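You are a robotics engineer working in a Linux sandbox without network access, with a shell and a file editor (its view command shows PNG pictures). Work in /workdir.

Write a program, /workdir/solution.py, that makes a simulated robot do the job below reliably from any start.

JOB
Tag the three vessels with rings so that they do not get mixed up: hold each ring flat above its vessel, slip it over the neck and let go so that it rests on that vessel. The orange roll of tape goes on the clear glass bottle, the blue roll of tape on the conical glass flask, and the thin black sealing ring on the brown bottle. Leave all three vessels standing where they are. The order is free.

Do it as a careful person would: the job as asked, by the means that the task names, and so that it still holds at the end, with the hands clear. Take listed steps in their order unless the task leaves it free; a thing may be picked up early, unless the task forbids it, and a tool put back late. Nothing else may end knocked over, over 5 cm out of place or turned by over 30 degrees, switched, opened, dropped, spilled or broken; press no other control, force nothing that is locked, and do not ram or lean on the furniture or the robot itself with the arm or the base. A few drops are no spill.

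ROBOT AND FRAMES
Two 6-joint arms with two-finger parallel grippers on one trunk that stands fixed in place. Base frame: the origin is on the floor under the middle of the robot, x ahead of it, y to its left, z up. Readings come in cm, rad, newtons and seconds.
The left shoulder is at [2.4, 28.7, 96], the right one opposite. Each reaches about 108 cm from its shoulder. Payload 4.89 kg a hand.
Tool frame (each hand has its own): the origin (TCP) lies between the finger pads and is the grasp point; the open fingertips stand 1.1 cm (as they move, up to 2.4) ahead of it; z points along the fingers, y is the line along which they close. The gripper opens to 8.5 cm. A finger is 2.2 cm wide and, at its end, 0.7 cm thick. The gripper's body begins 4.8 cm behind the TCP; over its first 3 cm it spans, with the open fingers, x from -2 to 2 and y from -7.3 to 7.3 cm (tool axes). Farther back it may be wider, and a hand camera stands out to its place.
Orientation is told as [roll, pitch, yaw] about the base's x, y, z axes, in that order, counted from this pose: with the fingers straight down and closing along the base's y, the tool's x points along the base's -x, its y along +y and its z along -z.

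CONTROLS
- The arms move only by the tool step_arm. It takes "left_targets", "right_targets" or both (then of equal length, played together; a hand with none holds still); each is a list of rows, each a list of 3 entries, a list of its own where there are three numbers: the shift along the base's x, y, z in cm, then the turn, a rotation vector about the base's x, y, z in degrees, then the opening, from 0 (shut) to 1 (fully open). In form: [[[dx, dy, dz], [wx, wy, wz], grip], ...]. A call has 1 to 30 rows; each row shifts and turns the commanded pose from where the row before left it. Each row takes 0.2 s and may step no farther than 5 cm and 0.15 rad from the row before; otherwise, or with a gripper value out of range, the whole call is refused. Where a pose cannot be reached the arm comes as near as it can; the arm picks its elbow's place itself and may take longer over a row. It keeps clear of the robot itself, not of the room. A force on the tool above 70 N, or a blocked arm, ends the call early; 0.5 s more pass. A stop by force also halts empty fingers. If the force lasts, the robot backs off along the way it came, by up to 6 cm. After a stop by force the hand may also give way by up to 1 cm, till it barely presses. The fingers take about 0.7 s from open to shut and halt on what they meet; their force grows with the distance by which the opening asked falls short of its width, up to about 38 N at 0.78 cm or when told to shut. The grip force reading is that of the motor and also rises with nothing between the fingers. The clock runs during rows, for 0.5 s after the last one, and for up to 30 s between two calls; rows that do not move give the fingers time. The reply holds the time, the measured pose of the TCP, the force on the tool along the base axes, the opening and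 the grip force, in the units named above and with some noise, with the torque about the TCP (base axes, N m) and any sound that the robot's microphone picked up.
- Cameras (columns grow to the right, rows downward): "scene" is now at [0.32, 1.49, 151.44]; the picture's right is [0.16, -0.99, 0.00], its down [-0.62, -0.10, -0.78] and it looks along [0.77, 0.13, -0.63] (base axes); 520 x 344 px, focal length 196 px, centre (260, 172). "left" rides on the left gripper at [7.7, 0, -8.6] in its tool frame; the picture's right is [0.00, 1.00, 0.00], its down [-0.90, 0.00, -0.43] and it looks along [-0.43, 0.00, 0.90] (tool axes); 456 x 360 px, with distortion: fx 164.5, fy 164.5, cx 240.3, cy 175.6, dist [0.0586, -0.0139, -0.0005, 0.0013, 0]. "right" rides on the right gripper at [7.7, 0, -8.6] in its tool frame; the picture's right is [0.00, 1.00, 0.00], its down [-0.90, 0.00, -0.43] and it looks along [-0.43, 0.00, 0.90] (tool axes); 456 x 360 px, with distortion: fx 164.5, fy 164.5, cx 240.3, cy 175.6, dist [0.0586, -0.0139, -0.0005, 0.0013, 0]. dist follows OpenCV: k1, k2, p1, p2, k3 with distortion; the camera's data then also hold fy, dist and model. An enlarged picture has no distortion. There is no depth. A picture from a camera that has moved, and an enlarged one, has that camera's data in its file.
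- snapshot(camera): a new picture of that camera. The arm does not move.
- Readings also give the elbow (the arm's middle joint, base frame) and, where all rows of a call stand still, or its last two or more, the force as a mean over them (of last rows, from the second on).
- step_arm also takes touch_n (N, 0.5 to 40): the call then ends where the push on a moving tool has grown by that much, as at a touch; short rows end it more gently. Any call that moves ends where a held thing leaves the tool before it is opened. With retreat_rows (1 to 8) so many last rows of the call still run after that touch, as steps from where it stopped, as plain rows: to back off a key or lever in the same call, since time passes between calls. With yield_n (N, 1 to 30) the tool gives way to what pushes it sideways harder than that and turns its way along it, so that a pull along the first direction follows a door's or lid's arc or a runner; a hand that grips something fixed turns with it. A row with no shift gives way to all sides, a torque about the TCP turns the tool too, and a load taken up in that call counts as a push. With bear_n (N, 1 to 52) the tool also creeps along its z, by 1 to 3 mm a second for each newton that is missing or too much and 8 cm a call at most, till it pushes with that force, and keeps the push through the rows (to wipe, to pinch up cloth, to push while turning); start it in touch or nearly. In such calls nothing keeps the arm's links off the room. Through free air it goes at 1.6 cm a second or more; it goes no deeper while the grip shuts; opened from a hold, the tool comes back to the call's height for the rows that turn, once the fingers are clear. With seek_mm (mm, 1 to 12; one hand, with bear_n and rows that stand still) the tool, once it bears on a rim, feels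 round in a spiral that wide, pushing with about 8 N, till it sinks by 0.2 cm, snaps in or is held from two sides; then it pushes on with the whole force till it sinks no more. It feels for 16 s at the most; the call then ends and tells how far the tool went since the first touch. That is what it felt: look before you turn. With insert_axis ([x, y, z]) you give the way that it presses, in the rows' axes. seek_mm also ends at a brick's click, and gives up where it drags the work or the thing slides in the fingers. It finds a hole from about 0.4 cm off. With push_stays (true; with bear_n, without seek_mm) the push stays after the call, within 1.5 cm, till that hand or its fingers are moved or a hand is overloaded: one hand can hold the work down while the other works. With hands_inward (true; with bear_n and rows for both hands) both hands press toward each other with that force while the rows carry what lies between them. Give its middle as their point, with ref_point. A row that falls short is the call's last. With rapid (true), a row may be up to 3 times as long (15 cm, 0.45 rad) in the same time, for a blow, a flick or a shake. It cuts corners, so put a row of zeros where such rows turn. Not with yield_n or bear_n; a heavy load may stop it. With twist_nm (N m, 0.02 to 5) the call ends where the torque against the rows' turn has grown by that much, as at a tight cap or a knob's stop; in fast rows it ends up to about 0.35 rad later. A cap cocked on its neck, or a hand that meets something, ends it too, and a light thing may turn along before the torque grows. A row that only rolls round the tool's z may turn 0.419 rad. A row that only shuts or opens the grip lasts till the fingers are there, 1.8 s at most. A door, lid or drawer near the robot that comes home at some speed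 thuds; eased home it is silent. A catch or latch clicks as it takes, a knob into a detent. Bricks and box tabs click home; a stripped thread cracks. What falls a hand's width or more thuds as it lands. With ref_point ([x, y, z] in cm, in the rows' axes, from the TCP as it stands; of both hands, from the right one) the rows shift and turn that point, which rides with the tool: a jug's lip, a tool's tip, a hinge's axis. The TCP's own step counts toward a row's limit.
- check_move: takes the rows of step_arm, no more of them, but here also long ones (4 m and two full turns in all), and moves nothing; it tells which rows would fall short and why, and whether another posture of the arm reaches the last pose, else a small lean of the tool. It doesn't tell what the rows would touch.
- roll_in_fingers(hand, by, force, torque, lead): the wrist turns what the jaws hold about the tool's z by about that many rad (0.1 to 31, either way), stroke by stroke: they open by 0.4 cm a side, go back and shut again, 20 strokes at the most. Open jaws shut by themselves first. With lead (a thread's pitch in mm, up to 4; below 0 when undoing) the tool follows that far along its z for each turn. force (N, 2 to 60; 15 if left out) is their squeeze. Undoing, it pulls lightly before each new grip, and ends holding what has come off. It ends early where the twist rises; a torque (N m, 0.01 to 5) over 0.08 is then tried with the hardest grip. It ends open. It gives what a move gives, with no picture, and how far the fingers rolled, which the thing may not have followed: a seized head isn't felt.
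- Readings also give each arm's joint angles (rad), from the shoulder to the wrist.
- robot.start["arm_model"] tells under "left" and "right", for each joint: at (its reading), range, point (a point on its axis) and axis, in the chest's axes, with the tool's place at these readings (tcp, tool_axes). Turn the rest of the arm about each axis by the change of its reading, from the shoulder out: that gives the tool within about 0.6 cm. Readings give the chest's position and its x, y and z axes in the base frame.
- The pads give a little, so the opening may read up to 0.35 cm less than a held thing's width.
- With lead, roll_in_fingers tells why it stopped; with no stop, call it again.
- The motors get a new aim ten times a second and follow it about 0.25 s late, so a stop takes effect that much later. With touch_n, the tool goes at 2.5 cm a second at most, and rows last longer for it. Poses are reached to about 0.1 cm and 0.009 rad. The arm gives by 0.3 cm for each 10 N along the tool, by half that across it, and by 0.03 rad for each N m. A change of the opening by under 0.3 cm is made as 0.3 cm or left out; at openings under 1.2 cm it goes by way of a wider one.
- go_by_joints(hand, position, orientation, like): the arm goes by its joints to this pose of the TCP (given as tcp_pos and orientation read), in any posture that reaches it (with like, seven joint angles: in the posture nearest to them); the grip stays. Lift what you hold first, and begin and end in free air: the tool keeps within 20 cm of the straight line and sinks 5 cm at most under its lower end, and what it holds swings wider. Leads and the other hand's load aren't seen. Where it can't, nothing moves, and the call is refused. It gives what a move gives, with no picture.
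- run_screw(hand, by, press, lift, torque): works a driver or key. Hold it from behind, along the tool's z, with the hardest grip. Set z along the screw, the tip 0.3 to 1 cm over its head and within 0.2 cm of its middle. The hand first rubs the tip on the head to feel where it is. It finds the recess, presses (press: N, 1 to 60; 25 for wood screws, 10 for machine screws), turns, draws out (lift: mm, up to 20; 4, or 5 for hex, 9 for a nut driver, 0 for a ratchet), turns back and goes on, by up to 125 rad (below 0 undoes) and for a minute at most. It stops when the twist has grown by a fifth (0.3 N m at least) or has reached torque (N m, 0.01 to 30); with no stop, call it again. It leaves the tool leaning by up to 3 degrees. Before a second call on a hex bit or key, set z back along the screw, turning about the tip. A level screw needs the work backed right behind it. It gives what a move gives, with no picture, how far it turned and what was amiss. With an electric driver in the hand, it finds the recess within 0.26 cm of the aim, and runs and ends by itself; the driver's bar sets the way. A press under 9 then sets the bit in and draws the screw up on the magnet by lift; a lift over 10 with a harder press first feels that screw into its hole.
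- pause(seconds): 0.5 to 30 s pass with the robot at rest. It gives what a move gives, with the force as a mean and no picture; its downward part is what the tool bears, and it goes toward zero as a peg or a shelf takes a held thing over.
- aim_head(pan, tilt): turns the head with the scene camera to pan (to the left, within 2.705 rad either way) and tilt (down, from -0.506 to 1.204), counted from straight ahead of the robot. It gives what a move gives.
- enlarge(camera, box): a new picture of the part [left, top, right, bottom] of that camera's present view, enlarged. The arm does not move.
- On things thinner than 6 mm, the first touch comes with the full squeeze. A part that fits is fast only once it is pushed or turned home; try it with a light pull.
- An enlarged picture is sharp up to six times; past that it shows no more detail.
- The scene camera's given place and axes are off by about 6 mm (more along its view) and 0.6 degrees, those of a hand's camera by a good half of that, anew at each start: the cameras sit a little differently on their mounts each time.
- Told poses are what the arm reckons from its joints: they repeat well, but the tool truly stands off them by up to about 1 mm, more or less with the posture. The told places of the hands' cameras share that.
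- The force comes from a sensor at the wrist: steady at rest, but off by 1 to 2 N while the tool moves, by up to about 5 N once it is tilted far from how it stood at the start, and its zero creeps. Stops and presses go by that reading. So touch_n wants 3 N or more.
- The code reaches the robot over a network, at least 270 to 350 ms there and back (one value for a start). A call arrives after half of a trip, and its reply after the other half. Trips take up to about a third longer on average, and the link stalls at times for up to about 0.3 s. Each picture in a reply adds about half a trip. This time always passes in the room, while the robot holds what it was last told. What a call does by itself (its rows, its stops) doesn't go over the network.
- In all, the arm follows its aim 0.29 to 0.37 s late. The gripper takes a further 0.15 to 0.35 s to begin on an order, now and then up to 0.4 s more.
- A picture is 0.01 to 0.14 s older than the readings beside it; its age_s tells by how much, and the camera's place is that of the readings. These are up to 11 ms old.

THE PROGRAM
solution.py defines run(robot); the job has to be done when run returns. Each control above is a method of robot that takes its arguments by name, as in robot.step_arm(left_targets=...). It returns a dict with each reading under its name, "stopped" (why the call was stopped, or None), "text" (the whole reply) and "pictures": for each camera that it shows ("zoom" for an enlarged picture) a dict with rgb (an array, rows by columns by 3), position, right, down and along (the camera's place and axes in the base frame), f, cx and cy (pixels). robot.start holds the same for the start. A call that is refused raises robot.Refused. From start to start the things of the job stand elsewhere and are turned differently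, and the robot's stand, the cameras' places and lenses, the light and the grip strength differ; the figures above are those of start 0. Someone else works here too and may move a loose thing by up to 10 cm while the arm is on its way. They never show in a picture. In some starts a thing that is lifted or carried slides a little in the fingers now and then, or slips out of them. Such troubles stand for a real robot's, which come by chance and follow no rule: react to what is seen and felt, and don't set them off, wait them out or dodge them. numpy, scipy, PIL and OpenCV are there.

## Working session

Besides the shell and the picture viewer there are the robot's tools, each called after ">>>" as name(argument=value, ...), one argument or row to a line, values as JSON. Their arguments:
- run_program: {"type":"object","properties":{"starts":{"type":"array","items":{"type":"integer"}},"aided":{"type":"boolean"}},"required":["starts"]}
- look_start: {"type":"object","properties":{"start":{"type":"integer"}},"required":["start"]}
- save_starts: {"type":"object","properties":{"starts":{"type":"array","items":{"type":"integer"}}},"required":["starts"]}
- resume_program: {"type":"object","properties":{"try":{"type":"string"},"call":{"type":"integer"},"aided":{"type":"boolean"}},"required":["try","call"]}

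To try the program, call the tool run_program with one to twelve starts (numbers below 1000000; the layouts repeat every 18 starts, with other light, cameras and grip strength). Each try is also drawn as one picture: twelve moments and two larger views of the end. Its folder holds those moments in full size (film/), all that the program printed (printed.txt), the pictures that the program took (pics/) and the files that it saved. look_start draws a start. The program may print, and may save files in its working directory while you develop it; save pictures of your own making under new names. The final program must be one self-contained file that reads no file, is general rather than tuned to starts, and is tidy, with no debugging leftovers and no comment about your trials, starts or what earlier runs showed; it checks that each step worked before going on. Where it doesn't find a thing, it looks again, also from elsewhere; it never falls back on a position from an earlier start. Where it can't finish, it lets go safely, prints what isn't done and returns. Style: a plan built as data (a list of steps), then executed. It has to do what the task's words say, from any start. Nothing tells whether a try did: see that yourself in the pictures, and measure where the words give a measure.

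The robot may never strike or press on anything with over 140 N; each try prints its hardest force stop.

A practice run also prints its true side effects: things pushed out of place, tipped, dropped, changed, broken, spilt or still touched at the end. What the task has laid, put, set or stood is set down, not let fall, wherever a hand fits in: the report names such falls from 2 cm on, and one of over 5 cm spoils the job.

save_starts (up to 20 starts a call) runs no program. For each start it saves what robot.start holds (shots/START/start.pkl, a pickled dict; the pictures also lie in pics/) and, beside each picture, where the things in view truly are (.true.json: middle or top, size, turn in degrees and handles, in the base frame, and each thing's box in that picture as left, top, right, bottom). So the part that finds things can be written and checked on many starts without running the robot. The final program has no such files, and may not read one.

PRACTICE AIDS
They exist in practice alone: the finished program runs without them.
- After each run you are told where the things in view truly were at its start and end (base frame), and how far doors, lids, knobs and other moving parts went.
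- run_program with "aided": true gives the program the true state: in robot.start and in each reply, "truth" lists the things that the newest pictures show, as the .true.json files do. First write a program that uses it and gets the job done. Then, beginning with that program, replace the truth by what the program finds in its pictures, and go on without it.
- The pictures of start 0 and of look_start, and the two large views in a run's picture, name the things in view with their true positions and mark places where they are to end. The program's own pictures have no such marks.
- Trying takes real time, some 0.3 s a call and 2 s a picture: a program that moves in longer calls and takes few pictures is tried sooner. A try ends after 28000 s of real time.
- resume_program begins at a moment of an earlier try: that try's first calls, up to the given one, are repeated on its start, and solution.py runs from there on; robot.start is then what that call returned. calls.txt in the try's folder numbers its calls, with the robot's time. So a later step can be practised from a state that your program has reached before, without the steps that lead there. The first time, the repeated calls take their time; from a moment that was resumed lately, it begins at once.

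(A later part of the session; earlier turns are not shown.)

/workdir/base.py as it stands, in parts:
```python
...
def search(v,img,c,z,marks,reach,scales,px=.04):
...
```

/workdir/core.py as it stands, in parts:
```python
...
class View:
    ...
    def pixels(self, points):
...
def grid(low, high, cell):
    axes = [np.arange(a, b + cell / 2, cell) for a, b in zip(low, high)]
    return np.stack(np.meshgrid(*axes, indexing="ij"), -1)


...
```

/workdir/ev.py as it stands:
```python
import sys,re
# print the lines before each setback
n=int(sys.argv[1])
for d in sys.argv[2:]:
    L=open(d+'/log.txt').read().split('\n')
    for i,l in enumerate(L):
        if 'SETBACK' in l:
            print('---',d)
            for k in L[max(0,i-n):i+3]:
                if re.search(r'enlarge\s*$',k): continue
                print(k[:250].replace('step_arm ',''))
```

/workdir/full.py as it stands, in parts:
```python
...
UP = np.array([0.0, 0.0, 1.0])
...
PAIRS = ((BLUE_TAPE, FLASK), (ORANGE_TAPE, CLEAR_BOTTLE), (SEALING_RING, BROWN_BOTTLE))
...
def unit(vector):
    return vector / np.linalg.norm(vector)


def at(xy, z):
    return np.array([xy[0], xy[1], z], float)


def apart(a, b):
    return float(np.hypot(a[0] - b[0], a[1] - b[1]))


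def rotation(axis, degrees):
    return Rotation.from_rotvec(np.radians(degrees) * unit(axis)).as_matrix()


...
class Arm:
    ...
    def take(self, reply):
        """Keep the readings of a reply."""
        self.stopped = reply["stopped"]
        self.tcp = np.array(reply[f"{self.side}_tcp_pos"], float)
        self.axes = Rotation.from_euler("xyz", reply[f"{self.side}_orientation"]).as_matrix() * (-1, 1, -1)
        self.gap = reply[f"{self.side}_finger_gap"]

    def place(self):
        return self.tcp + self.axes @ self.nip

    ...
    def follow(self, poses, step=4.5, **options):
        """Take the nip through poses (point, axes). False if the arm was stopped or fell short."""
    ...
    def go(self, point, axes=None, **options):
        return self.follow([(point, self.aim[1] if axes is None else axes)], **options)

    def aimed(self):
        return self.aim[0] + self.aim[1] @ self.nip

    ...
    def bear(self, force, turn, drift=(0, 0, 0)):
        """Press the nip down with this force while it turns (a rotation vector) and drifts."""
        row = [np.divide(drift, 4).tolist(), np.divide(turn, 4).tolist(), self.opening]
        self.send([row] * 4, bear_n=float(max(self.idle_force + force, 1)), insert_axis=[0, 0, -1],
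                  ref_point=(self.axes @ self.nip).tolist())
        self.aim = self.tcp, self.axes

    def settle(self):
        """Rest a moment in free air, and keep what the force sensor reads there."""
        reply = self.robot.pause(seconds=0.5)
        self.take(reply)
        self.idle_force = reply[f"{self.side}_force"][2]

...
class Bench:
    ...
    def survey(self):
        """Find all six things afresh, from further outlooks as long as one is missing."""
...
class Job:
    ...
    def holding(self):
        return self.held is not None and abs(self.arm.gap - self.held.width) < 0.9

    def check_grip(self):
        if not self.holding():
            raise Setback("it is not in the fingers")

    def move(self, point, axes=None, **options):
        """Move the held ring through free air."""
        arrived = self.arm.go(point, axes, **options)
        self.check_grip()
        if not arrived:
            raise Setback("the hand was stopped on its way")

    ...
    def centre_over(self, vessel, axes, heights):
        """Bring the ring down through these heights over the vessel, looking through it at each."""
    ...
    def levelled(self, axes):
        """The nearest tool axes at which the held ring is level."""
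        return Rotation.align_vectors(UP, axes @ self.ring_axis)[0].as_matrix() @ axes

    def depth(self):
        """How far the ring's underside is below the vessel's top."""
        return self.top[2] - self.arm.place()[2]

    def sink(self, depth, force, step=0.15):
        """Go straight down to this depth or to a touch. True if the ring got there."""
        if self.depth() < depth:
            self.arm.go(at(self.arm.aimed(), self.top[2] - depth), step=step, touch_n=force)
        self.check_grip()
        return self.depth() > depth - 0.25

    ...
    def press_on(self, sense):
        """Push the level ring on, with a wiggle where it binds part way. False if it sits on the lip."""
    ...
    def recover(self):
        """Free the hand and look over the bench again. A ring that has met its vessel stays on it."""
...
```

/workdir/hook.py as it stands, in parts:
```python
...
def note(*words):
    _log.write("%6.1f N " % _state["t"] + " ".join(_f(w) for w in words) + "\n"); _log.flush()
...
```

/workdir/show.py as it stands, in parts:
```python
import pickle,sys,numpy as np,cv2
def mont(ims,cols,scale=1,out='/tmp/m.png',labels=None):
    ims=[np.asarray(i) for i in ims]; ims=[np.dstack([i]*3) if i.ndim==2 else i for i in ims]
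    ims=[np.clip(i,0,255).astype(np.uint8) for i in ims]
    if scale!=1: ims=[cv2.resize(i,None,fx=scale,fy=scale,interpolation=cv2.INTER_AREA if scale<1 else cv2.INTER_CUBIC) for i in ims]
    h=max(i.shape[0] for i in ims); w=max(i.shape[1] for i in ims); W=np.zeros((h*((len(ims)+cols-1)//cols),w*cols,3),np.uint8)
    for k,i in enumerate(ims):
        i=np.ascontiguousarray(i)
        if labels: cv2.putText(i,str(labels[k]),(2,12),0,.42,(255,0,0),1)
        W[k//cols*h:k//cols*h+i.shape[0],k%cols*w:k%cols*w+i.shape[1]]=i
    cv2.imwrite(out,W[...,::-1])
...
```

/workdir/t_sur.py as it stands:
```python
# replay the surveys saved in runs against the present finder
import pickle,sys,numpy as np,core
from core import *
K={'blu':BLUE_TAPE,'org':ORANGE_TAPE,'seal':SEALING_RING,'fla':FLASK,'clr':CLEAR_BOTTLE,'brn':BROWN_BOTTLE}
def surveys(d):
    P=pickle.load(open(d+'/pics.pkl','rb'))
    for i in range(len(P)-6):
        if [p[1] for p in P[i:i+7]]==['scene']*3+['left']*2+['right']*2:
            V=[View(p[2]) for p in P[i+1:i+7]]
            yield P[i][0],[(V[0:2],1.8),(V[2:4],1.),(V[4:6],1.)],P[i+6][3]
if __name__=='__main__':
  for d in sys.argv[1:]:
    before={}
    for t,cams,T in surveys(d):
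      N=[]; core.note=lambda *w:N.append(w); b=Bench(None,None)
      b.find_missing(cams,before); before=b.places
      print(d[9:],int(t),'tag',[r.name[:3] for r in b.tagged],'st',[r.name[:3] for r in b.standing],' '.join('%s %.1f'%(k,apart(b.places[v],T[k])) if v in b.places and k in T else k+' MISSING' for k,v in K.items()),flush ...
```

```bash
cd /workdir && cat > e_thread2.py <<'E'

def rel():
    T=_state["truth"]; return int((T["blu"][3]-T["fla"][3]+7)%15-7)
def trial(job,vessel,axes,name,sense,side):
    arm=job.arm
    job.centre_over(vessel,axes,(0.8,)); axes=job.levelled(axes); arm.settle()
    dip,strokes,back=VARS[name]
    low=side*unit(at(axes[:,1],0)); hinge=np.cross(UP,low); r0=rel(); tr=[]; f0=_state["truth"]["fla"]
    path=((0.25,0.7,10),(0.25,0.12,10),(-0.15,0.12,10),(-0.15,-0.1 if dip>4.5 else 0.0,dip))
    arm.follow([(job.top+a*low+u*UP,rotation(hinge,t)@axes) for a,u,t in path],step=0.15,touch_n=3)
    tilt=dip
    for tw,ro in strokes:
        job.check_grip(); arm.bear(2.5,tw*sense*UP-ro*hinge,-0.05*low*(4/max(len(strokes),4))); tilt-=ro
        tr.append('%.2f/%d'%(job.depth(),rel()*sense))
        if job.depth()>(0.3 if name=='now' else 0.17+0.033*tilt): break
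    arm.go(at(job.top,arm.aimed()[2]),job.levelled(rotation(UP,-back*sense)@arm.aim[1]))
    ok=job.press_on(sense); f1=_state["truth"]["fla"]; d=job.depth()
    job.top[:2]=arm.place()[:2]
    job.move(at(arm.aimed(),job.top[2]+.8),step=.2)
    hung=_state["truth"]["fla"][2]>97.6
    note("TRIAL",(name,),"PASS" if ok else "fail",side,sense,"rel",r0*sense,d,tr,'mv',apart(f0,f1),int((f1[3]-f0[3]+180)%360-180)*sense,'HUNG' if hung else '')
    k=0
    while _state["truth"]["fla"][2]>97.6 and k<4:
        job.sink(1.0,3); arm.bear(2.5,-3*sense*UP); job.move(at(arm.aimed(),job.top[2]+.8),step=.2); k+=1
        note("unhang",_state["truth"]["fla"])
    arm.take(job.robot.pause(seconds=1))
VARS={'now':(8,[(4,1.2)]*4,2),
 'v1':(8,[(4,1.2)]*4+[(-2,.9)]*3,0.01),
 'v2':(5,[(4,.5)]*4+[(-2,.8)]*3,0.01),
 'v3':(3.5,[(4,.3)]*4+[(-2,.6)]*3,0.01),
 'v4':(4,[(7,.3),(-3,.3)]*4,0.01)}
def _run(robot):
    job=Job(robot); job.bench.survey(); ring,vessel=PAIRS[0]
    for _ in range(3):
        try:
            for a in(Job.pick,Job.carry): a(job,ring,vessel)
            break
        except Setback as e: note("SETBACK",e); job.recover()
    arm=job.arm; sq=job.levelled(arm.aim[1])
    job.move(job.top+.8*UP+.35*unit(at(sq[:,1],0)),sq); job.sink(1.0,3,step=.12); note("RIM",-job.depth()); job.top[2]=arm.place()[2]
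    job.move(at(arm.aimed(),job.top[2]+.8),step=.2)
    rng=np.random.default_rng(int(abs(job.top[0])*1000))
    for i in range(6):
        for j,name in enumerate(VARS):
            sense=(-1)**(i+j)
            for again in range(3):
                try: trial(job,vessel,rotation(UP,-sense*7+rng.uniform(-7.5,7.5))@sq,name,sense,(-1)**(i//2)); break
                except Setback as e:
                    note("SETBACK",e)
                    if not job.holding(): return
                    job.top[:2]=_state["truth"]["fla"][:2]; job.move(job.top+3*UP); job.centre_over(vessel,sq,(3.,.8))
E
cat full.py hook.py e_thread2.py > solution.py
cat > tally.py <<'E'
import sys,re,collections,numpy as np
C=collections.defaultdict(list)
for d in sys.argv[1:]:
    for l in open(d+'/log.txt'):
        if 'TRIAL' in l:
            m=re.search(r'mv (\S+) (\S+)',l)
            C[re.search(r'TRIAL (\(.*?\))',l)[1]].append((d[-2:],'PASS' in l,'HUNG' in l,float(m[1]),int(m[2])))
        elif re.search('RIM|SETBACK',l): print(d[-7:],l.strip()[:100])
for k,v in C.items(): print(k,sum(x[1] for x in v),len(v),'hung-fail',sum(x[2] and not x[1] for x in v),'mv %.2f'%np.mean([x[3] for x in v]),'turn %.1f max %d'%(np.mean([x[4] for x in v]),max(abs(x[4]) for x in v)),{s:''.join('.P'[x[1]] for x in v if x[0]==s) for s,*_ in v})
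E
```

```text
(no output)
```

>>> run_program(
  starts=[42,56,61,69],
  aided=true,
)

```text
start 42: the program crashed; ended at 141 s after 63 calls; force stops 0; side effects: tape n27 is still touched; picture: runs/027_start42/film.png
truly, at the start (base frame, cm): polyimide tape middle [71.7, -13.5, 90.9], turned 129.0 degrees; di water bottle middle [81.5, -33.8, 98.4], turned 83.0 degrees; blue cleanroom tape middle [60.5, 16.5, 90.9], turned -43.0 degrees; conical flask middle [59.2, -11.8, 97.2], turned -145.0 degrees; vacuum centring ring middle [66.2, -30.4, 90.3], turned 153.0 degrees; anisole bottle middle [73.9, 7.1, 97.2], turned -150.0 degrees
truly, at the end (base frame, cm): polyimide tape middle [71.7, -13.5, 90.9], turned 129.0 degrees; di water bottle middle [81.5, -33.8, 98.4], turned 83.0 degrees; blue cleanroom tape middle [59.5, -11.8, 106.2], turned -50.0 degrees; conical flask middle [59.4, -11.7, 97.2], turned -142.0 degrees; vacuum centring ring middle [66.2, -30.4, 90.3], turned 153.0 degrees; anisole bottle middle [73.9, 7.1, 97.2], turned -150.0 degrees; run sheet of lot A middle [71.0, -47.0, 90.0], its own corners [[59.6, -41.2, 90.0], [61.6, -55.8, 90.0], [82.4, -52.9, 90.1], [80.4, -38.2, 90.0]], 100% lying open
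truly, parts that move: bonder logbook cover turns from 0 (shut) to 175 (open) degrees: -0 at the start, -0 to -0 on the way, -0 at the end; wire bonder bond lever turns from 0 (shut) to 50 (open) degrees: -0 at the start, -0 to -0 on the way, -0 at the end
Traceback (most recent call last):
  File "solution.py", line 1034, in run
    try: _run(_Spy(robot))
         ~~~~^^^^^^^^^^^^^
  File "solution.py", line 1082, in _run
    try: trial(job,vessel,rotation(UP,-sense*7+rng.uniform(-7.5,7.5))@sq,name,sense,(-1)**(i//2)); break
         ~~~~~^^^^^^^^^^^^^^^^^^^^^^^^^^^^^^^^^^^^^^^^^^^^^^^^^^^^^^^^^^^^^^^^^^^^^^^^^^^^^^^^^^^
  File "solution.py", line 1061, in trial
    arm.take(job.robot.pause(seconds=1))
             ^^^^^^^^^
AttributeError: 'Job' object has no attribute 'robot'

start 56: the program crashed; ended at 144 s after 69 calls; force stops 0; side effects: tape n27 is still touched; picture: runs/027_start56/film.png
truly, at the start (base frame, cm): polyimide tape middle [62.4, -6.4, 90.9], turned -145.0 degrees; di water bottle middle [80.4, -32.6, 98.4], turned 27.0 degrees; blue cleanroom tape middle [65.1, 12.6, 90.9], turned 159.0 degrees; conical flask middle [77.5, 6.6, 97.2], turned -164.0 degrees; vacuum centring ring middle [61.1, -16.4, 90.3], turned -40.0 degrees; anisole bottle middle [63.1, 27.4, 97.2], turned 5.0 degrees
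truly, at the end (base frame, cm): polyimide tape middle [62.4, -6.4, 90.9], turned -145.0 degrees; di water bottle middle [80.4, -32.6, 98.4], turned 27.0 degrees; blue cleanroom tape middle [77.5, 6.7, 106.3], turned 169.0 degrees; conical flask middle [77.6, 6.9, 97.2], turned -158.0 degrees; vacuum centring ring middle [61.1, -16.4, 90.3], turned -40.0 degrees; anisole bottle middle [63.1, 27.4, 97.2], turned 5.0 degrees; wire bonder plug middle [110.0, -6.8, 97.5], turned 180.0 degrees; wire bonder cord middle [110.0, 1.9, 91.7]; wire bonder bond lever middle [94.2, 39.0, 101.1], turned to -0.0 degrees (shut 0.0, open 50.0); wire bonder middle [114.4, 28.9, 110.2], turned 180.0 degrees; bonder logbook cover middle [69.1, 44.6, 91.0], turned to -0.0 degrees (shut 0.0, open 175.0); bonder logbook middle [69.2, 45.0, 90.5], turned -100.0 degrees; wire bonder clamp middle [111.5, 32.7, 104.1], turned to 0.0 degrees (shut 0.0, open 60.0); microscope plug middle [115.0, -13.2, 97.5], turned 0.0 degrees
truly, parts that move: bonder logbook cover turns from 0 (shut) to 175 (open) degrees: -0 at the start, -0 to -0 on the way, -0 at the end; wire bonder bond lever turns from 0 (shut) to 50 (open) degrees: -0 at the start, -0 to -0 on the way, -0 at the end; wire bonder clamp turns from 0 (shut) to 60 (open) degrees: 0 at the start, 0 to 0 on the way, 0 at the end
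Traceback (most recent call last):
  File "solution.py", line 1034, in run
    try: _run(_Spy(robot))
         ~~~~^^^^^^^^^^^^^
  File "solution.py", line 1082, in _run
    try: trial(job,vessel,rotation(UP,-sense*7+rng.uniform(-7.5,7.5))@sq,name,sense,(-1)**(i//2)); break
         ~~~~~^^^^^^^^^^^^^^^^^^^^^^^^^^^^^^^^^^^^^^^^^^^^^^^^^^^^^^^^^^^^^^^^^^^^^^^^^^^^^^^^^^^
  File "solution.py", line 1061, in trial
    arm.take(job.robot.pause(seconds=1))
             ^^^^^^^^^
AttributeError: 'Job' object has no attribute 'robot'

start 61: the program crashed; ended at 82 s after 41 calls; force stops 0; side effects: tape n27 is still touched; picture: runs/027_start61/film.png
truly, at the start (base frame, cm): polyimide tape middle [81.0, -11.7, 90.9], turned -77.0 degrees; di water bottle middle [78.0, -24.1, 98.4], turned 66.0 degrees; blue cleanroom tape middle [59.0, 10.2, 90.9], turned -18.0 degrees; conical flask middle [62.6, -17.0, 97.2], turned -94.0 degrees; vacuum centring ring middle [66.2, -26.8, 90.3], turned -82.0 degrees; anisole bottle middle [73.9, 12.7, 97.2], turned 153.0 degrees
truly, at the end (base frame, cm): polyimide tape middle [81.0, -11.7, 90.9], turned -77.0 degrees; di water bottle middle [78.0, -24.1, 98.4], turned 66.0 degrees; blue cleanroom tape middle [62.6, -16.9, 106.2], turned -46.0 degrees; conical flask middle [62.6, -16.8, 97.2], turned -90.0 degrees; vacuum centring ring middle [66.2, -26.8, 90.3], turned -82.0 degrees; anisole bottle middle [73.9, 12.7, 97.2], turned 153.0 degrees; run sheet of lot A middle [71.0, -52.0, 90.0], its own corners [[59.6, -46.1, 90.0], [61.6, -60.8, 90.0], [82.4, -57.9, 90.1], [80.4, -43.2, 90.0]], 100% lying open
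truly, parts that move: bonder logbook cover turns from 0 (shut) to 175 (open) degrees: -0 at the start, -0 to -0 on the way, -0 at the end; wire bonder bond lever turns from 0 (shut) to 50 (open) degrees: -0 at the start, -0 to -0 on the way, -0 at the end
Traceback (most recent call last):
  File "solution.py", line 1034, in run
    try: _run(_Spy(robot))
         ~~~~^^^^^^^^^^^^^
  File "solution.py", line 1082, in _run
    try: trial(job,vessel,rotation(UP,-sense*7+rng.uniform(-7.5,7.5))@sq,name,sense,(-1)**(i//2)); break
         ~~~~~^^^^^^^^^^^^^^^^^^^^^^^^^^^^^^^^^^^^^^^^^^^^^^^^^^^^^^^^^^^^^^^^^^^^^^^^^^^^^^^^^^^
  File "solution.py", line 1061, in trial
    arm.take(job.robot.pause(seconds=1))
             ^^^^^^^^^
AttributeError: 'Job' object has no attribute 'robot'

start 69: the program crashed; ended at 83 s after 43 calls; force stops 0; side effects: tape n27 is still touched; picture: runs/027_start69/film.png
truly, at the start (base frame, cm): polyimide tape middle [60.1, 10.5, 90.9], turned 95.0 degrees; di water bottle middle [65.9, -22.5, 98.4], turned -68.0 degrees; blue cleanroom tape middle [78.5, 22.7, 90.9], turned 158.0 degrees; conical flask middle [75.7, -4.0, 97.2], turned 57.0 degrees; vacuum centring ring middle [75.3, -15.7, 90.3], turned -82.0 degrees; anisole bottle middle [79.7, 11.9, 97.2], turned -52.0 degrees
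truly, at the end (base frame, cm): polyimide tape middle [60.1, 10.5, 90.9], turned 95.0 degrees; di water bottle middle [65.9, -22.5, 98.4], turned -68.0 degrees; blue cleanroom tape middle [75.8, -4.1, 106.2], turned 139.0 degrees; conical flask middle [76.0, -4.0, 97.2], turned 65.0 degrees; vacuum centring ring middle [75.3, -15.7, 90.3], turned -82.0 degrees; anisole bottle middle [79.7, 11.9, 97.2], turned -52.0 degrees; wire bonder plug middle [110.0, -6.9, 97.5], turned 180.0 degrees; wire bonder cord middle [110.0, 1.9, 91.7]; microscope plug middle [115.0, -13.2, 97.5], turned 0.0 degrees
truly, parts that move: wire bonder bond lever turns from 0 (shut) to 50 (open) degrees: -0 at the start, -0 to -0 on the way, -0 at the end; bonder logbook cover turns from 0 (shut) to 175 (open) degrees: -0 at the start, -0 to -0 on the way, -0 at the end; wire bonder clamp turns from 0 (shut) to 60 (open) degrees: 0 at the start, 0 to 0 on the way, 0 at the end
Traceback (most recent call last):
  File "solution.py", line 1034, in run
    try: _run(_Spy(robot))
         ~~~~^^^^^^^^^^^^^
  File "solution.py", line 1082, in _run
    try: trial(job,vessel,rotation(UP,-sense*7+rng.uniform(-7.5,7.5))@sq,name,sense,(-1)**(i//2)); break
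         ~~~~~^^^^^^^^^^^^^^^^^^^^^^^^^^^^^^^^^^^^^^^^^^^^^^^^^^^^^^^^^^^^^^^^^^^^^^^^^^^^^^^^^^^
  File "solution.py", line 1061, in trial
    arm.take(job.robot.pause(seconds=1))
             ^^^^^^^^^
AttributeError: 'Job' object has no attribute 'robot'
```

```bash
cd /workdir && sed -i 's/arm.take(job.robot.pause/arm.take(arm.robot.pause/' e_thread2.py && cat full.py hook.py e_thread2.py > solution.py && grep -h TRIAL runs/027*/log.txt
```

```text
 141.0 N TRIAL (now) PASS 1 1 rel -1 1.20 (-0.03/-3 0.23/2 0.40/3) mv 0.20 4 
 144.0 N TRIAL (now) fail 1 1 rel 4 0.03 (0.09/5 0.09/6 0.07/-6 0.09/-2) mv 0.32 6 
  82.3 N TRIAL (now) PASS 1 1 rel -3 1.14 (0.20/1 0.34/2) mv 0.20 4 
  83.0 N TRIAL (now) PASS 1 1 rel -7 1.08 (0.09/-6 0.09/-5 0.16/-2 0.48/1) mv 0.20 7 
```

>>> run_program(
  starts=[42,56,61,69],
  aided=true,
)

```text
start 42: the program ran to its end; ended at 758 s after 395 calls; force stops 0; side effects: tape n27 is still touched; picture: runs/028_start42/film.png
truly, at the start (base frame, cm): polyimide tape middle [71.7, -13.5, 90.9], turned 129.0 degrees; di water bottle middle [81.5, -33.8, 98.4], turned 83.0 degrees; blue cleanroom tape middle [60.5, 16.5, 90.9], turned -43.0 degrees; conical flask middle [59.2, -11.8, 97.2], turned -145.0 degrees; vacuum centring ring middle [66.2, -30.4, 90.3], turned 153.0 degrees; anisole bottle middle [73.9, 7.1, 97.2], turned -150.0 degrees
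truly, at the end (base frame, cm): polyimide tape middle [71.7, -13.5, 90.9], turned 129.0 degrees; di water bottle middle [81.5, -33.8, 98.4], turned 83.0 degrees; blue cleanroom tape middle [61.5, -10.7, 106.2], turned -63.0 degrees; conical flask middle [61.4, -10.6, 97.2], turned -138.0 degrees; vacuum centring ring middle [66.2, -30.4, 90.3], turned 153.0 degrees; anisole bottle middle [73.9, 7.1, 97.2], turned -150.0 degrees; run sheet of lot A middle [71.0, -47.0, 90.0], its own corners [[59.6, -41.2, 90.0], [61.6, -55.8, 90.0], [82.4, -52.9, 90.1], [80.4, -38.2, 90.0]], 100% lying open
truly, parts that move: bonder logbook cover turns from 0 (shut) to 175 (open) degrees: -0 at the start, -0 to -0 on the way, -0 at the end; wire bonder bond lever turns from 0 (shut) to 50 (open) degrees: -0 at the start, -0 to -0 on the way, -0 at the end

start 56: the program ran to its end; ended at 769 s after 419 calls; force stops 0; side effects: tape n27 is still touched; picture: runs/028_start56/film.png
truly, at the start (base frame, cm): polyimide tape middle [62.4, -6.4, 90.9], turned -145.0 degrees; di water bottle middle [80.4, -32.6, 98.4], turned 27.0 degrees; blue cleanroom tape middle [65.1, 12.6, 90.9], turned 159.0 degrees; conical flask middle [77.5, 6.6, 97.2], turned -164.0 degrees; vacuum centring ring middle [61.1, -16.4, 90.3], turned -40.0 degrees; anisole bottle middle [63.1, 27.4, 97.2], turned 5.0 degrees
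truly, at the end (base frame, cm): polyimide tape middle [62.4, -6.4, 90.9], turned -145.0 degrees; di water bottle middle [80.4, -32.6, 98.4], turned 27.0 degrees; blue cleanroom tape middle [76.9, 11.5, 106.2], turned 153.0 degrees; conical flask middle [76.7, 11.5, 97.2], turned -145.0 degrees; vacuum centring ring middle [61.1, -16.4, 90.3], turned -40.0 degrees; anisole bottle middle [63.1, 27.4, 97.2], turned 5.0 degrees; wire bonder bond lever middle [94.2, 39.0, 101.1], turned to -0.0 degrees (shut 0.0, open 50.0); bonder logbook cover middle [69.1, 44.6, 91.0], turned to -0.0 degrees (shut 0.0, open 175.0); wire bonder cord middle [110.0, 1.9, 91.7]; bonder logbook middle [69.2, 45.0, 90.5], turned -100.0 degrees; wire bonder plug middle [110.0, -6.8, 97.5], turned 180.0 degrees; wire bonder clamp middle [111.5, 32.7, 104.1], turned to 0.0 degrees (shut 0.0, open 60.0); wire bonder middle [114.4, 28.9, 110.2], turned 180.0 degrees
truly, parts that move: bonder logbook cover turns from 0 (shut) to 175 (open) degrees: -0 at the start, -0 to -0 on the way, -0 at the end; wire bonder bond lever turns from 0 (shut) to 50 (open) degrees: -0 at the start, -0 to -0 on the way, -0 at the end; wire bonder clamp turns from 0 (shut) to 60 (open) degrees: 0 at the start, 0 to 0 on the way, 0 at the end

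start 61: the program ran to its end; ended at 805 s after 420 calls; force stops 0; side effects: tape n27 is still touched; picture: runs/028_start61/film.png
truly, at the start (base frame, cm): polyimide tape middle [81.0, -11.7, 90.9], turned -77.0 degrees; di water bottle middle [78.0, -24.1, 98.4], turned 66.0 degrees; blue cleanroom tape middle [59.0, 10.2, 90.9], turned -18.0 degrees; conical flask middle [62.6, -17.0, 97.2], turned -94.0 degrees; vacuum centring ring middle [66.2, -26.8, 90.3], turned -82.0 degrees; anisole bottle middle [73.9, 12.7, 97.2], turned 153.0 degrees
truly, at the end (base frame, cm): polyimide tape middle [81.0, -11.7, 90.9], turned -77.0 degrees; di water bottle middle [78.0, -24.1, 98.4], turned 66.0 degrees; blue cleanroom tape middle [61.9, -14.9, 106.2], turned -44.0 degrees; conical flask middle [61.9, -14.9, 97.2], turned -116.0 degrees; vacuum centring ring middle [66.2, -26.8, 90.3], turned -82.0 degrees; anisole bottle middle [73.9, 12.7, 97.2], turned 153.0 degrees; run sheet of lot A middle [71.0, -52.0, 90.0], its own corners [[59.6, -46.1, 90.0], [61.6, -60.8, 90.0], [82.4, -57.9, 90.1], [80.4, -43.2, 90.0]], 100% lying open
truly, parts that move: bonder logbook cover turns from 0 (shut) to 175 (open) degrees: -0 at the start, -0 to -0 on the way, -0 at the end; wire bonder bond lever turns from 0 (shut) to 50 (open) degrees: -0 at the start, -0 to -0 on the way, -0 at the end

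start 69: the program ran to its end; ended at 740 s after 404 calls; force stops 0; side effects: tape n27 is still touched; picture: runs/028_start69/film.png
truly, at the start (base frame, cm): polyimide tape middle [60.1, 10.5, 90.9], turned 95.0 degrees; di water bottle middle [65.9, -22.5, 98.4], turned -68.0 degrees; blue cleanroom tape middle [78.5, 22.7, 90.9], turned 158.0 degrees; conical flask middle [75.7, -4.0, 97.2], turned 57.0 degrees; vacuum centring ring middle [75.3, -15.7, 90.3], turned -82.0 degrees; anisole bottle middle [79.7, 11.9, 97.2], turned -52.0 degrees
truly, at the end (base frame, cm): polyimide tape middle [60.1, 10.5, 90.9], turned 95.0 degrees; di water bottle middle [65.9, -22.5, 98.4], turned -68.0 degrees; blue cleanroom tape middle [78.9, -1.6, 106.2], turned -160.0 degrees; conical flask middle [78.9, -1.4, 97.2], turned 35.0 degrees; vacuum centring ring middle [75.3, -15.7, 90.3], turned -82.0 degrees; anisole bottle middle [79.7, 11.9, 97.2], turned -52.0 degrees; wire bonder plug middle [110.0, -6.9, 97.5], turned 180.0 degrees; wire bonder cord middle [110.0, 1.9, 91.7]; microscope plug middle [115.0, -13.2, 97.5], turned 0.0 degrees; wire bonder bond lever middle [94.2, 39.0, 101.1], turned to -0.0 degrees (shut 0.0, open 50.0)
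truly, parts that move: wire bonder bond lever turns from 0 (shut) to 50 (open) degrees: -0 at the start, -0 to -0 on the way, -0 at the end; bonder logbook cover turns from 0 (shut) to 175 (open) degrees: -0 at the start, -0 to -0 on the way, -0 at the end; wire bonder clamp turns from 0 (shut) to 60 (open) degrees: 0 at the start, 0 to 0 on the way, 0 at the end
```

```bash
cd /workdir && python3 tally.py runs/028* && grep -h "TRIAL" runs/028*/log.txt | grep fail | cut -c9-200 | sort -k3,3 | head -60
```

```text
start42 70.2 N RIM -0.24
start56 66.8 N RIM -0.06
start61 63.0 N RIM -0.33
start69 34.7 N SETBACK it is no longer where it was
start69 92.6 N RIM -0.32
(now) 15 24 hung-fail 5 mv 0.20 turn 5.8 max 13 {'42': 'P..PPP', '56': '..PPPP', '61': '.PP.P.', '69': '..PPPP'}
(v1) 15 24 hung-fail 0 mv 0.21 turn 5.6 max 12 {'42': 'PP..PP', '56': '..PPP.', '61': '.PPPPP', '69': 'PP.P..'}
(v2) 19 24 hung-fail 0 mv 0.18 turn 4.2 max 15 {'42': 'PPPPPP', '56': '.PPPPP', '61': 'PPP..P', '69': 'PP..PP'}
(v3) 20 24 hung-fail 0 mv 0.16 turn 2.2 max 9 {'42': '.PPP.P', '56': 'P.PPPP', '61': 'PPPPPP', '69': 'P.PPPP'}
(v4) 23 24 hung-fail 0 mv 0.14 turn 2.7 max 12 {'42': 'PPPPPP', '56': 'PPPPPP', '61': '.PPPPP', '69': 'PPPPPP'}
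 TRIAL (now) fail -1 -1 rel 0 -0.07 (0.15/4 0.17/4 0.12/4 0.07/4) mv 0.64 10 HUNG
 TRIAL (now) fail -1 1 rel 0 -0.06 (0.18/3 0.13/3 0.10/3 0.04/3) mv 0.10 11 
 TRIAL (now) fail 1 -1 rel -1 -0.04 (0.18/3 0.14/3 0.13/3 0.11/3) mv 0.36 10 
 TRIAL (now) fail 1 -1 rel -2 -0.01 (-0.08/0 -0.01/4 0.06/7 0.04/-4) mv 0.20 1 
 TRIAL (now) fail 1 -1 rel 3 -0.09 (0.13/3 0.11/4 0.06/4 0.05/4) mv 0.14 13 HUNG
 TRIAL (now) fail 1 -1 rel 4 0.02 (0.10/4 0.11/5 0.05/-7 0.04/-3) mv 0.45 7 
 TRIAL (now) fail 1 1 rel -7 0.04 (-0.01/-7 0.03/-6 0.09/-4 0.10/-4) mv 0.14 10 HUNG
 TRIAL (now) fail 1 1 rel 1 -0.04 (0.11/4 0.16/4 0.13/4 0.08/4) mv 0.10 11 HUNG
 TRIAL (now) fail 1 1 rel 3 0.05 (0.20/4 0.18/5 0.14/5 0.09/5) mv 0.32 13 HUNG
 TRIAL (v1) fail -1 -1 rel -1 0.01 (-0.19/3 -0.14/7 -0.10/-4 -0.06/-2 -0.03/-4 0.01/-6 0.03/7) mv 0.14 2 
 TRIAL (v1) fail -1 -1 rel 7 -0.03 (0.01/-6 0.07/-3 0.04/1 0.02/3 0.03/2 0.02/-1 -0.01/-3) mv 0.10 3 
 TRIAL (v1) fail -1 1 rel -2 -0.00 (0.02/1 0.16/4 0.14/4 0.06/4 0.03/4 -0.00/4 -0.02/3) mv 0.22 5 
 TRIAL (v1) fail 1 -1 rel -1 0.02 (0.19/3 0.16/4 0.13/3 0.11/4 0.10/4 0.08/4 0.03/4) mv 0.28 5 
 TRIAL (v1) fail 1 -1 rel 4 0.02 (0.13/5 0.10/5 0.04/-6 0.05/-4 0.02/-5 0.02/-5 0.00/-5) mv 0.42 5 
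 TRIAL (v1) fail 1 -1 rel 6 -0.05 (-0.03/7 -0.02/7 -0.00/7 -0.03/-6 -0.05/-6 -0.05/-6 -0.09/-6) mv 0.32 7 
 TRIAL (v1) fail 1 1 rel 0 0.00 (0.09/5 0.11/7 0.09/-7 0.07/-5 0.03/-7 0.03/7 0.01/5) mv 0.20 5 
 TRIAL (v1) fail 1 1 rel 6 0.01 (-0.00/7 0.03/-7 0.03/-3 0.05/1 0.05/-1 0.07/-3 0.06/-5) mv 0.22 5 
 TRIAL (v1) fail 1 1 rel 6 0.01 (0.06/6 0.05/7 0.08/-6 0.11/-3 0.07/-4 0.05/-4 0.00/-6) mv 0.41 7 
 TRIAL (v2) fail -1 -1 rel -2 0.00 (-0.03/2 0.06/6 0.11/-6 0.09/-4 0.06/-5 0.07/-6 0.06/-7) mv 0.20 0 
 TRIAL (v2) fail -1 -1 rel -6 -0.05 (-0.03/-5 0.05/-2 0.09/1 0.09/4 0.04/4 0.03/4 0.02/3) mv 0.22 0 
 TRIAL (v2) fail -1 1 rel -1 -0.02 (-0.02/2 -0.05/7 -0.02/-4 0.02/-1 -0.04/-3 -0.02/-5 -0.01/-7) mv 0.14 1 
 TRIAL (v2) fail 1 1 rel 0 0.03 (-0.18/3 0.06/6 0.09/-6 0.10/-5 0.09/-5 0.09/-7 0.09/7) mv 0.41 3 
 TRIAL (v2) fail 1 1 rel 5 -0.03 (-0.00/5 -0.01/6 0.02/-6 0.05/-2 0.04/-3 0.00/-3 -0.01/-3) mv 0.20 3 
 TRIAL (v3) fail 1 -1 rel -1 -0.03 (-0.10/3 -0.06/7 -0.09/-4 -0.06/0 -0.06/-2 -0.05/-4 -0.01/-6) mv 0.00 0 
 TRIAL (v3) fail 1 -1 rel -6 0.04 (-0.05/-2 -0.10/1 -0.11/5 -0.15/-6 -0.10/-6 -0.06/-7 -0.01/6) mv 0.40 -2 
 TRIAL (v3) fail 1 1 rel -3 -0.00 (-0.09/1 -0.11/4 0.01/7 0.00/-5 -0.01/-5 -0.03/-5 -0.05/-6) mv 0.14 -2 
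 TRIAL (v3) fail 1 1 rel 4 -0.00 (-0.12/-7 -0.11/-3 -0.13/1 -0.04/5 -0.01/3 -0.04/3 -0.03/3) mv 0.14 -3 
 TRIAL (v4) fail 1 1 rel 1 0.00 (-0.06/-7 -0.04/6 0.00/-7 0.03/5 0.04/-4 0.04/-7 0.05/-1 0.05/-3) mv 0.20 5 
```

```bash
cd /workdir && python3 ev.py 19 runs/026_start62 | grep -v "N face\|N under" | sed 's/STOP stopped in row/STOP/; s/: the force on.*//' | cut -c1-170; grep -E "N found (clear|orange)|N way" runs/026_start62/log.txt | cut -c1-110;  echo == 55; grep -E "SETBACK|N way|N relay|STOP.*touch|N found seal|N near seal" runs/026_start55/log.txt | sed -n '1,22p' | cut -c1-150; grep -B2 "met something" runs/026_start55/log.txt | head -4 | cut -c1-260
```

```text
--- runs/026_start62
 133.6 N gauge [-1.37 -0.04 2.11] [-0.00 -1.00]
 133.6 N mouth 0.25 1.02
 133.6 N top None None
 135.8 C70 r3 [76.28, -33.03, 111.31] [0.014, 0.686, -2.576] F[0.7, 1.2, -0.3] g6.76 | org 76.4 -33.1 109.8 71 1  
 135.8 N gauge [-1.38 -0.04 2.12] [-0.07 -0.02]
 135.8 N mouth 0.10 1.06
 135.8 N top None None
 137.9 C72 r2 [76.32, -33.05, 110.08] [0.012, 0.684, -2.576] F[1.0, 0.9, -0.9] g6.76 | org 76.5 -33.1 108.6 71 1  
 137.9 N gauge [-1.38 -0.04 2.12] [-0.11 0.03]
 137.9 N mouth 0.10 0.96
 137.9 N top None None
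 137.9 N SETBACK orange tape the vessel's top does not show through it
 139.9 C74 pause   
 139.9 N put down [58.76 -2.01 90.00] (45.00 40.00)
--- runs/026_start62
 259.4 N gauge [-1.50 -0.04 2.08] [-0.06 -0.99]
 259.4 N mouth 0.25 1.00
 259.4 N top None None
 261.6 C136 r3 [76.52, -32.85, 111.4] [0.009, 0.691, -2.581] F[0.7, 1.0, -0.1] g6.76 | org 76.6 -32.9 109.9 71 1  
 261.6 N gauge [-1.49 -0.03 2.08] [-0.15 -0.02]
 261.6 N mouth 0.10 1.04
 261.6 N top None None
 263.6 C138 r2 [76.53, -32.85, 110.13] [0.009, 0.691, -2.581] F[0.7, 0.8, -0.3] g6.76 | org 76.6 -32.9 108.6 71 1  
 263.6 N gauge [-1.50 -0.03 2.08] [-0.14 -0.07]
 263.6 N mouth 0.10 1.04
 263.6 N top None None
 263.6 N SETBACK orange tape the vessel's top does not show through it
 265.6 C140 pause   
 265.6 N put down [58.76 -4.01 90.00] (45.00 40.00)
  12.6 N found clear bottle [76.61 -33.01] 0.52
  12.6 N found orange tape [58.76 -2.10] 0.82 0.00 (0.82 0.04 0.01)
  12.6 N way 2.75 left (325.00 40.00) (325.00 40.00)
  96.8 N found clear bottle [76.52 -32.84] 0.51
  96.8 N found orange tape [58.83 -1.88] 0.82 0.00 (0.82 0.04 0.01)
  96.8 N way 2.80 right (45.00 40.00) (45.00 40.00)
 167.0 N found clear bottle [76.62 -32.69] 0.51
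 167.0 N found orange tape [58.90 -2.42] 0.83 0.00 (0.83 0.04 0.01)
 167.0 N way 2.78 right (45.00 40.00) (45.00 40.00)
 223.2 N found clear bottle [76.58 -32.69] 0.51
 223.2 N found orange tape [58.90 -2.42] 0.83 0.00 (0.83 0.04 0.02)
 223.2 N way 2.80 right (45.00 40.00) (45.00 40.00)
 292.4 N found clear bottle [76.56 -32.69] 0.50
 292.4 N found orange tape [58.84 -4.44] 0.83 0.00 (0.83 0.04 0.02)
 292.4 N way 2.80 right (45.00 40.00) (45.00 40.00)
 363.4 N found clear bottle [76.59 -32.84] 0.41
 363.4 N found orange tape [75.97 -31.25] 0.67 13.20 (0.19 0.67 0.28)
== 55
  12.2 N found sealing ring [79.35 -17.88] 0.78 0.00 (0.78 0.19 0.17)
  12.2 N way 2.75 right (45.00 40.00) (45.00 40.00)
  99.0 N found sealing ring [79.05 -17.96] 0.78 0.00 (0.78 0.18 0.16)
  99.0 N way 2.80 right (45.00 40.00) (45.00 40.00)
 170.3 N found sealing ring [79.05 -17.96] 0.79 0.00 (0.79 0.19 0.16)
 170.3 N way 1.71 left (15.00 40.00) (45.00 40.00)
 194.8 N near sealing ring [78.40 -17.56] 0.88 [-0.65 0.40]
 201.9 N near sealing ring [78.75 -17.66] 0.92 [0.35 -0.10]
 206.2 N near sealing ring [77.95 -18.16] 0.03 [-0.80 -0.50]
 206.2 N SETBACK sealing ring it is no longer where it was
 231.2 N found sealing ring [85.92 -13.10] 0.66 0.00 (0.66 0.19 0.17)
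 231.2 N relay 0.21 1.15 2.79 (65.00 20) right
 243.1 N near sealing ring [85.87 -13.00] 0.90 [-0.05 0.10]
 248.2 N SETBACK sealing ring the hand met something on its way down
 259.0 N found sealing ring [85.91 -13.13] 0.66 0.00 (0.66 0.19 0.17)
 259.0 N relay 0.19 1.15 2.79 (65.00 20) right
 270.8 N near sealing ring [85.71 -13.03] 0.89 [-0.20 0.10]
 275.9 N SETBACK sealing ring the hand met something on its way down
 286.9 N found sealing ring [85.92 -13.12] 0.66 0.00 (0.66 0.19 0.17)
 286.9 N relay 0.20 1.15 2.79 (65.00 20) right
 298.5 N near sealing ring [85.87 -13.17] 0.90 [-0.05 -0.05]
 303.5 N SETBACK sealing ring the hand met something on its way down
 243.1 N near sealing ring [85.87 -13.00] 0.90 [-0.05 0.10]
 248.2 C120 step_arm r4 [85.79, -13.15, 103.92] [0.005, 0.344, -1.916] F[-1.4, -0.4, 1.4] g8.51  STOP stopped in row 3 (right hand): the force on the tool changed by as much as was asked; the commanded pose now lies on the row's line, as far along as t 
 248.2 N SETBACK sealing ring the hand met something on its way down
--
```

View /workdir/runs/026_start55/film.png

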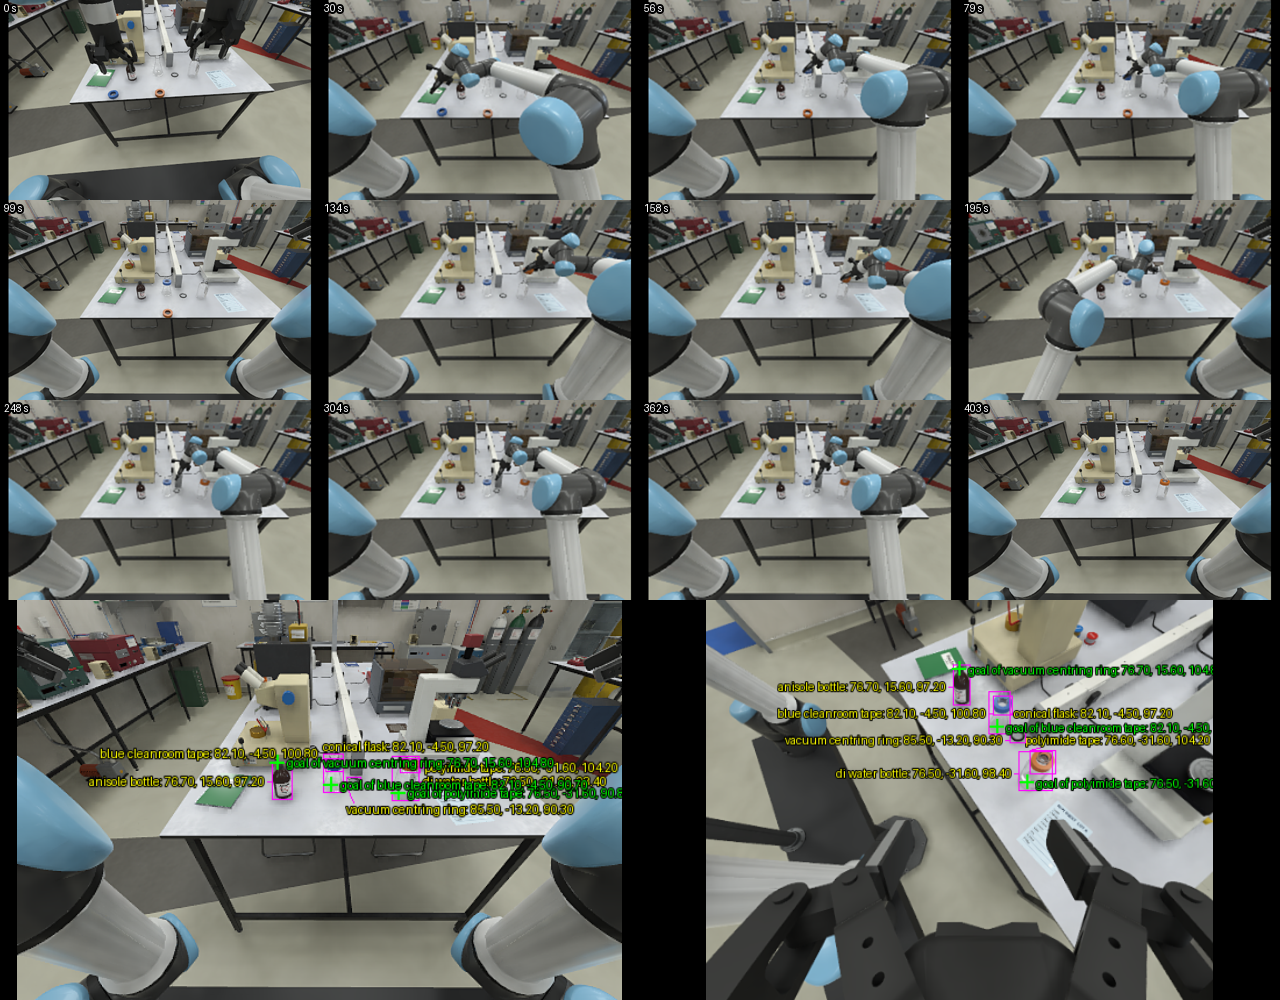

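```bash
cd /workdir && cat > t_ortho.py <<'E'
import sys,cv2
from t_sur import *
def ortho(v,z):
    xy=grid((45,-60),(120,60),0.25); px=v.pixels(np.dstack([xy,np.full(xy.shape[:2],z)])).astype(np.float32)
    im=cv2.remap(np.asarray(v.picture['rgb']),px,None,cv2.INTER_LINEAR); return im
rows=[]
for d in sys.argv[1:]:
    t,cams,T=next(surveys(d)); row=[]
    for views,_ in cams[1:]:
        a,b=[ortho(v,90) for v in views]; im=np.where(a.sum(2,keepdims=True)>0,a,b)[::-1,::-1].copy()
        for x in range(50,121,10): cv2.line(im,(0,(120-x)*4),(480,(120-x)*4),(255,0,0),1); cv2.putText(im,str(x),(2,(120-x)*4+12),0,.4,(255,0,0))
        for y in range(-50,51,10): cv2.line(im,((60-y)*4,0),((60-y)*4,300),(0,160,255),1); cv2.putText(im,str(y),((60-y)*4+2,295),0,.35,(255,0,0))
        row.append(im)
    rows.append(np.hstack(row))
cv2.imwrite('/tmp/m.png',np.vstack(rows)[...,::-1])
E
python3 t_ortho.py runs/026_start55 runs/023_start48 runs/026_start54 runs/023_start47
```

```text
(no output)
```

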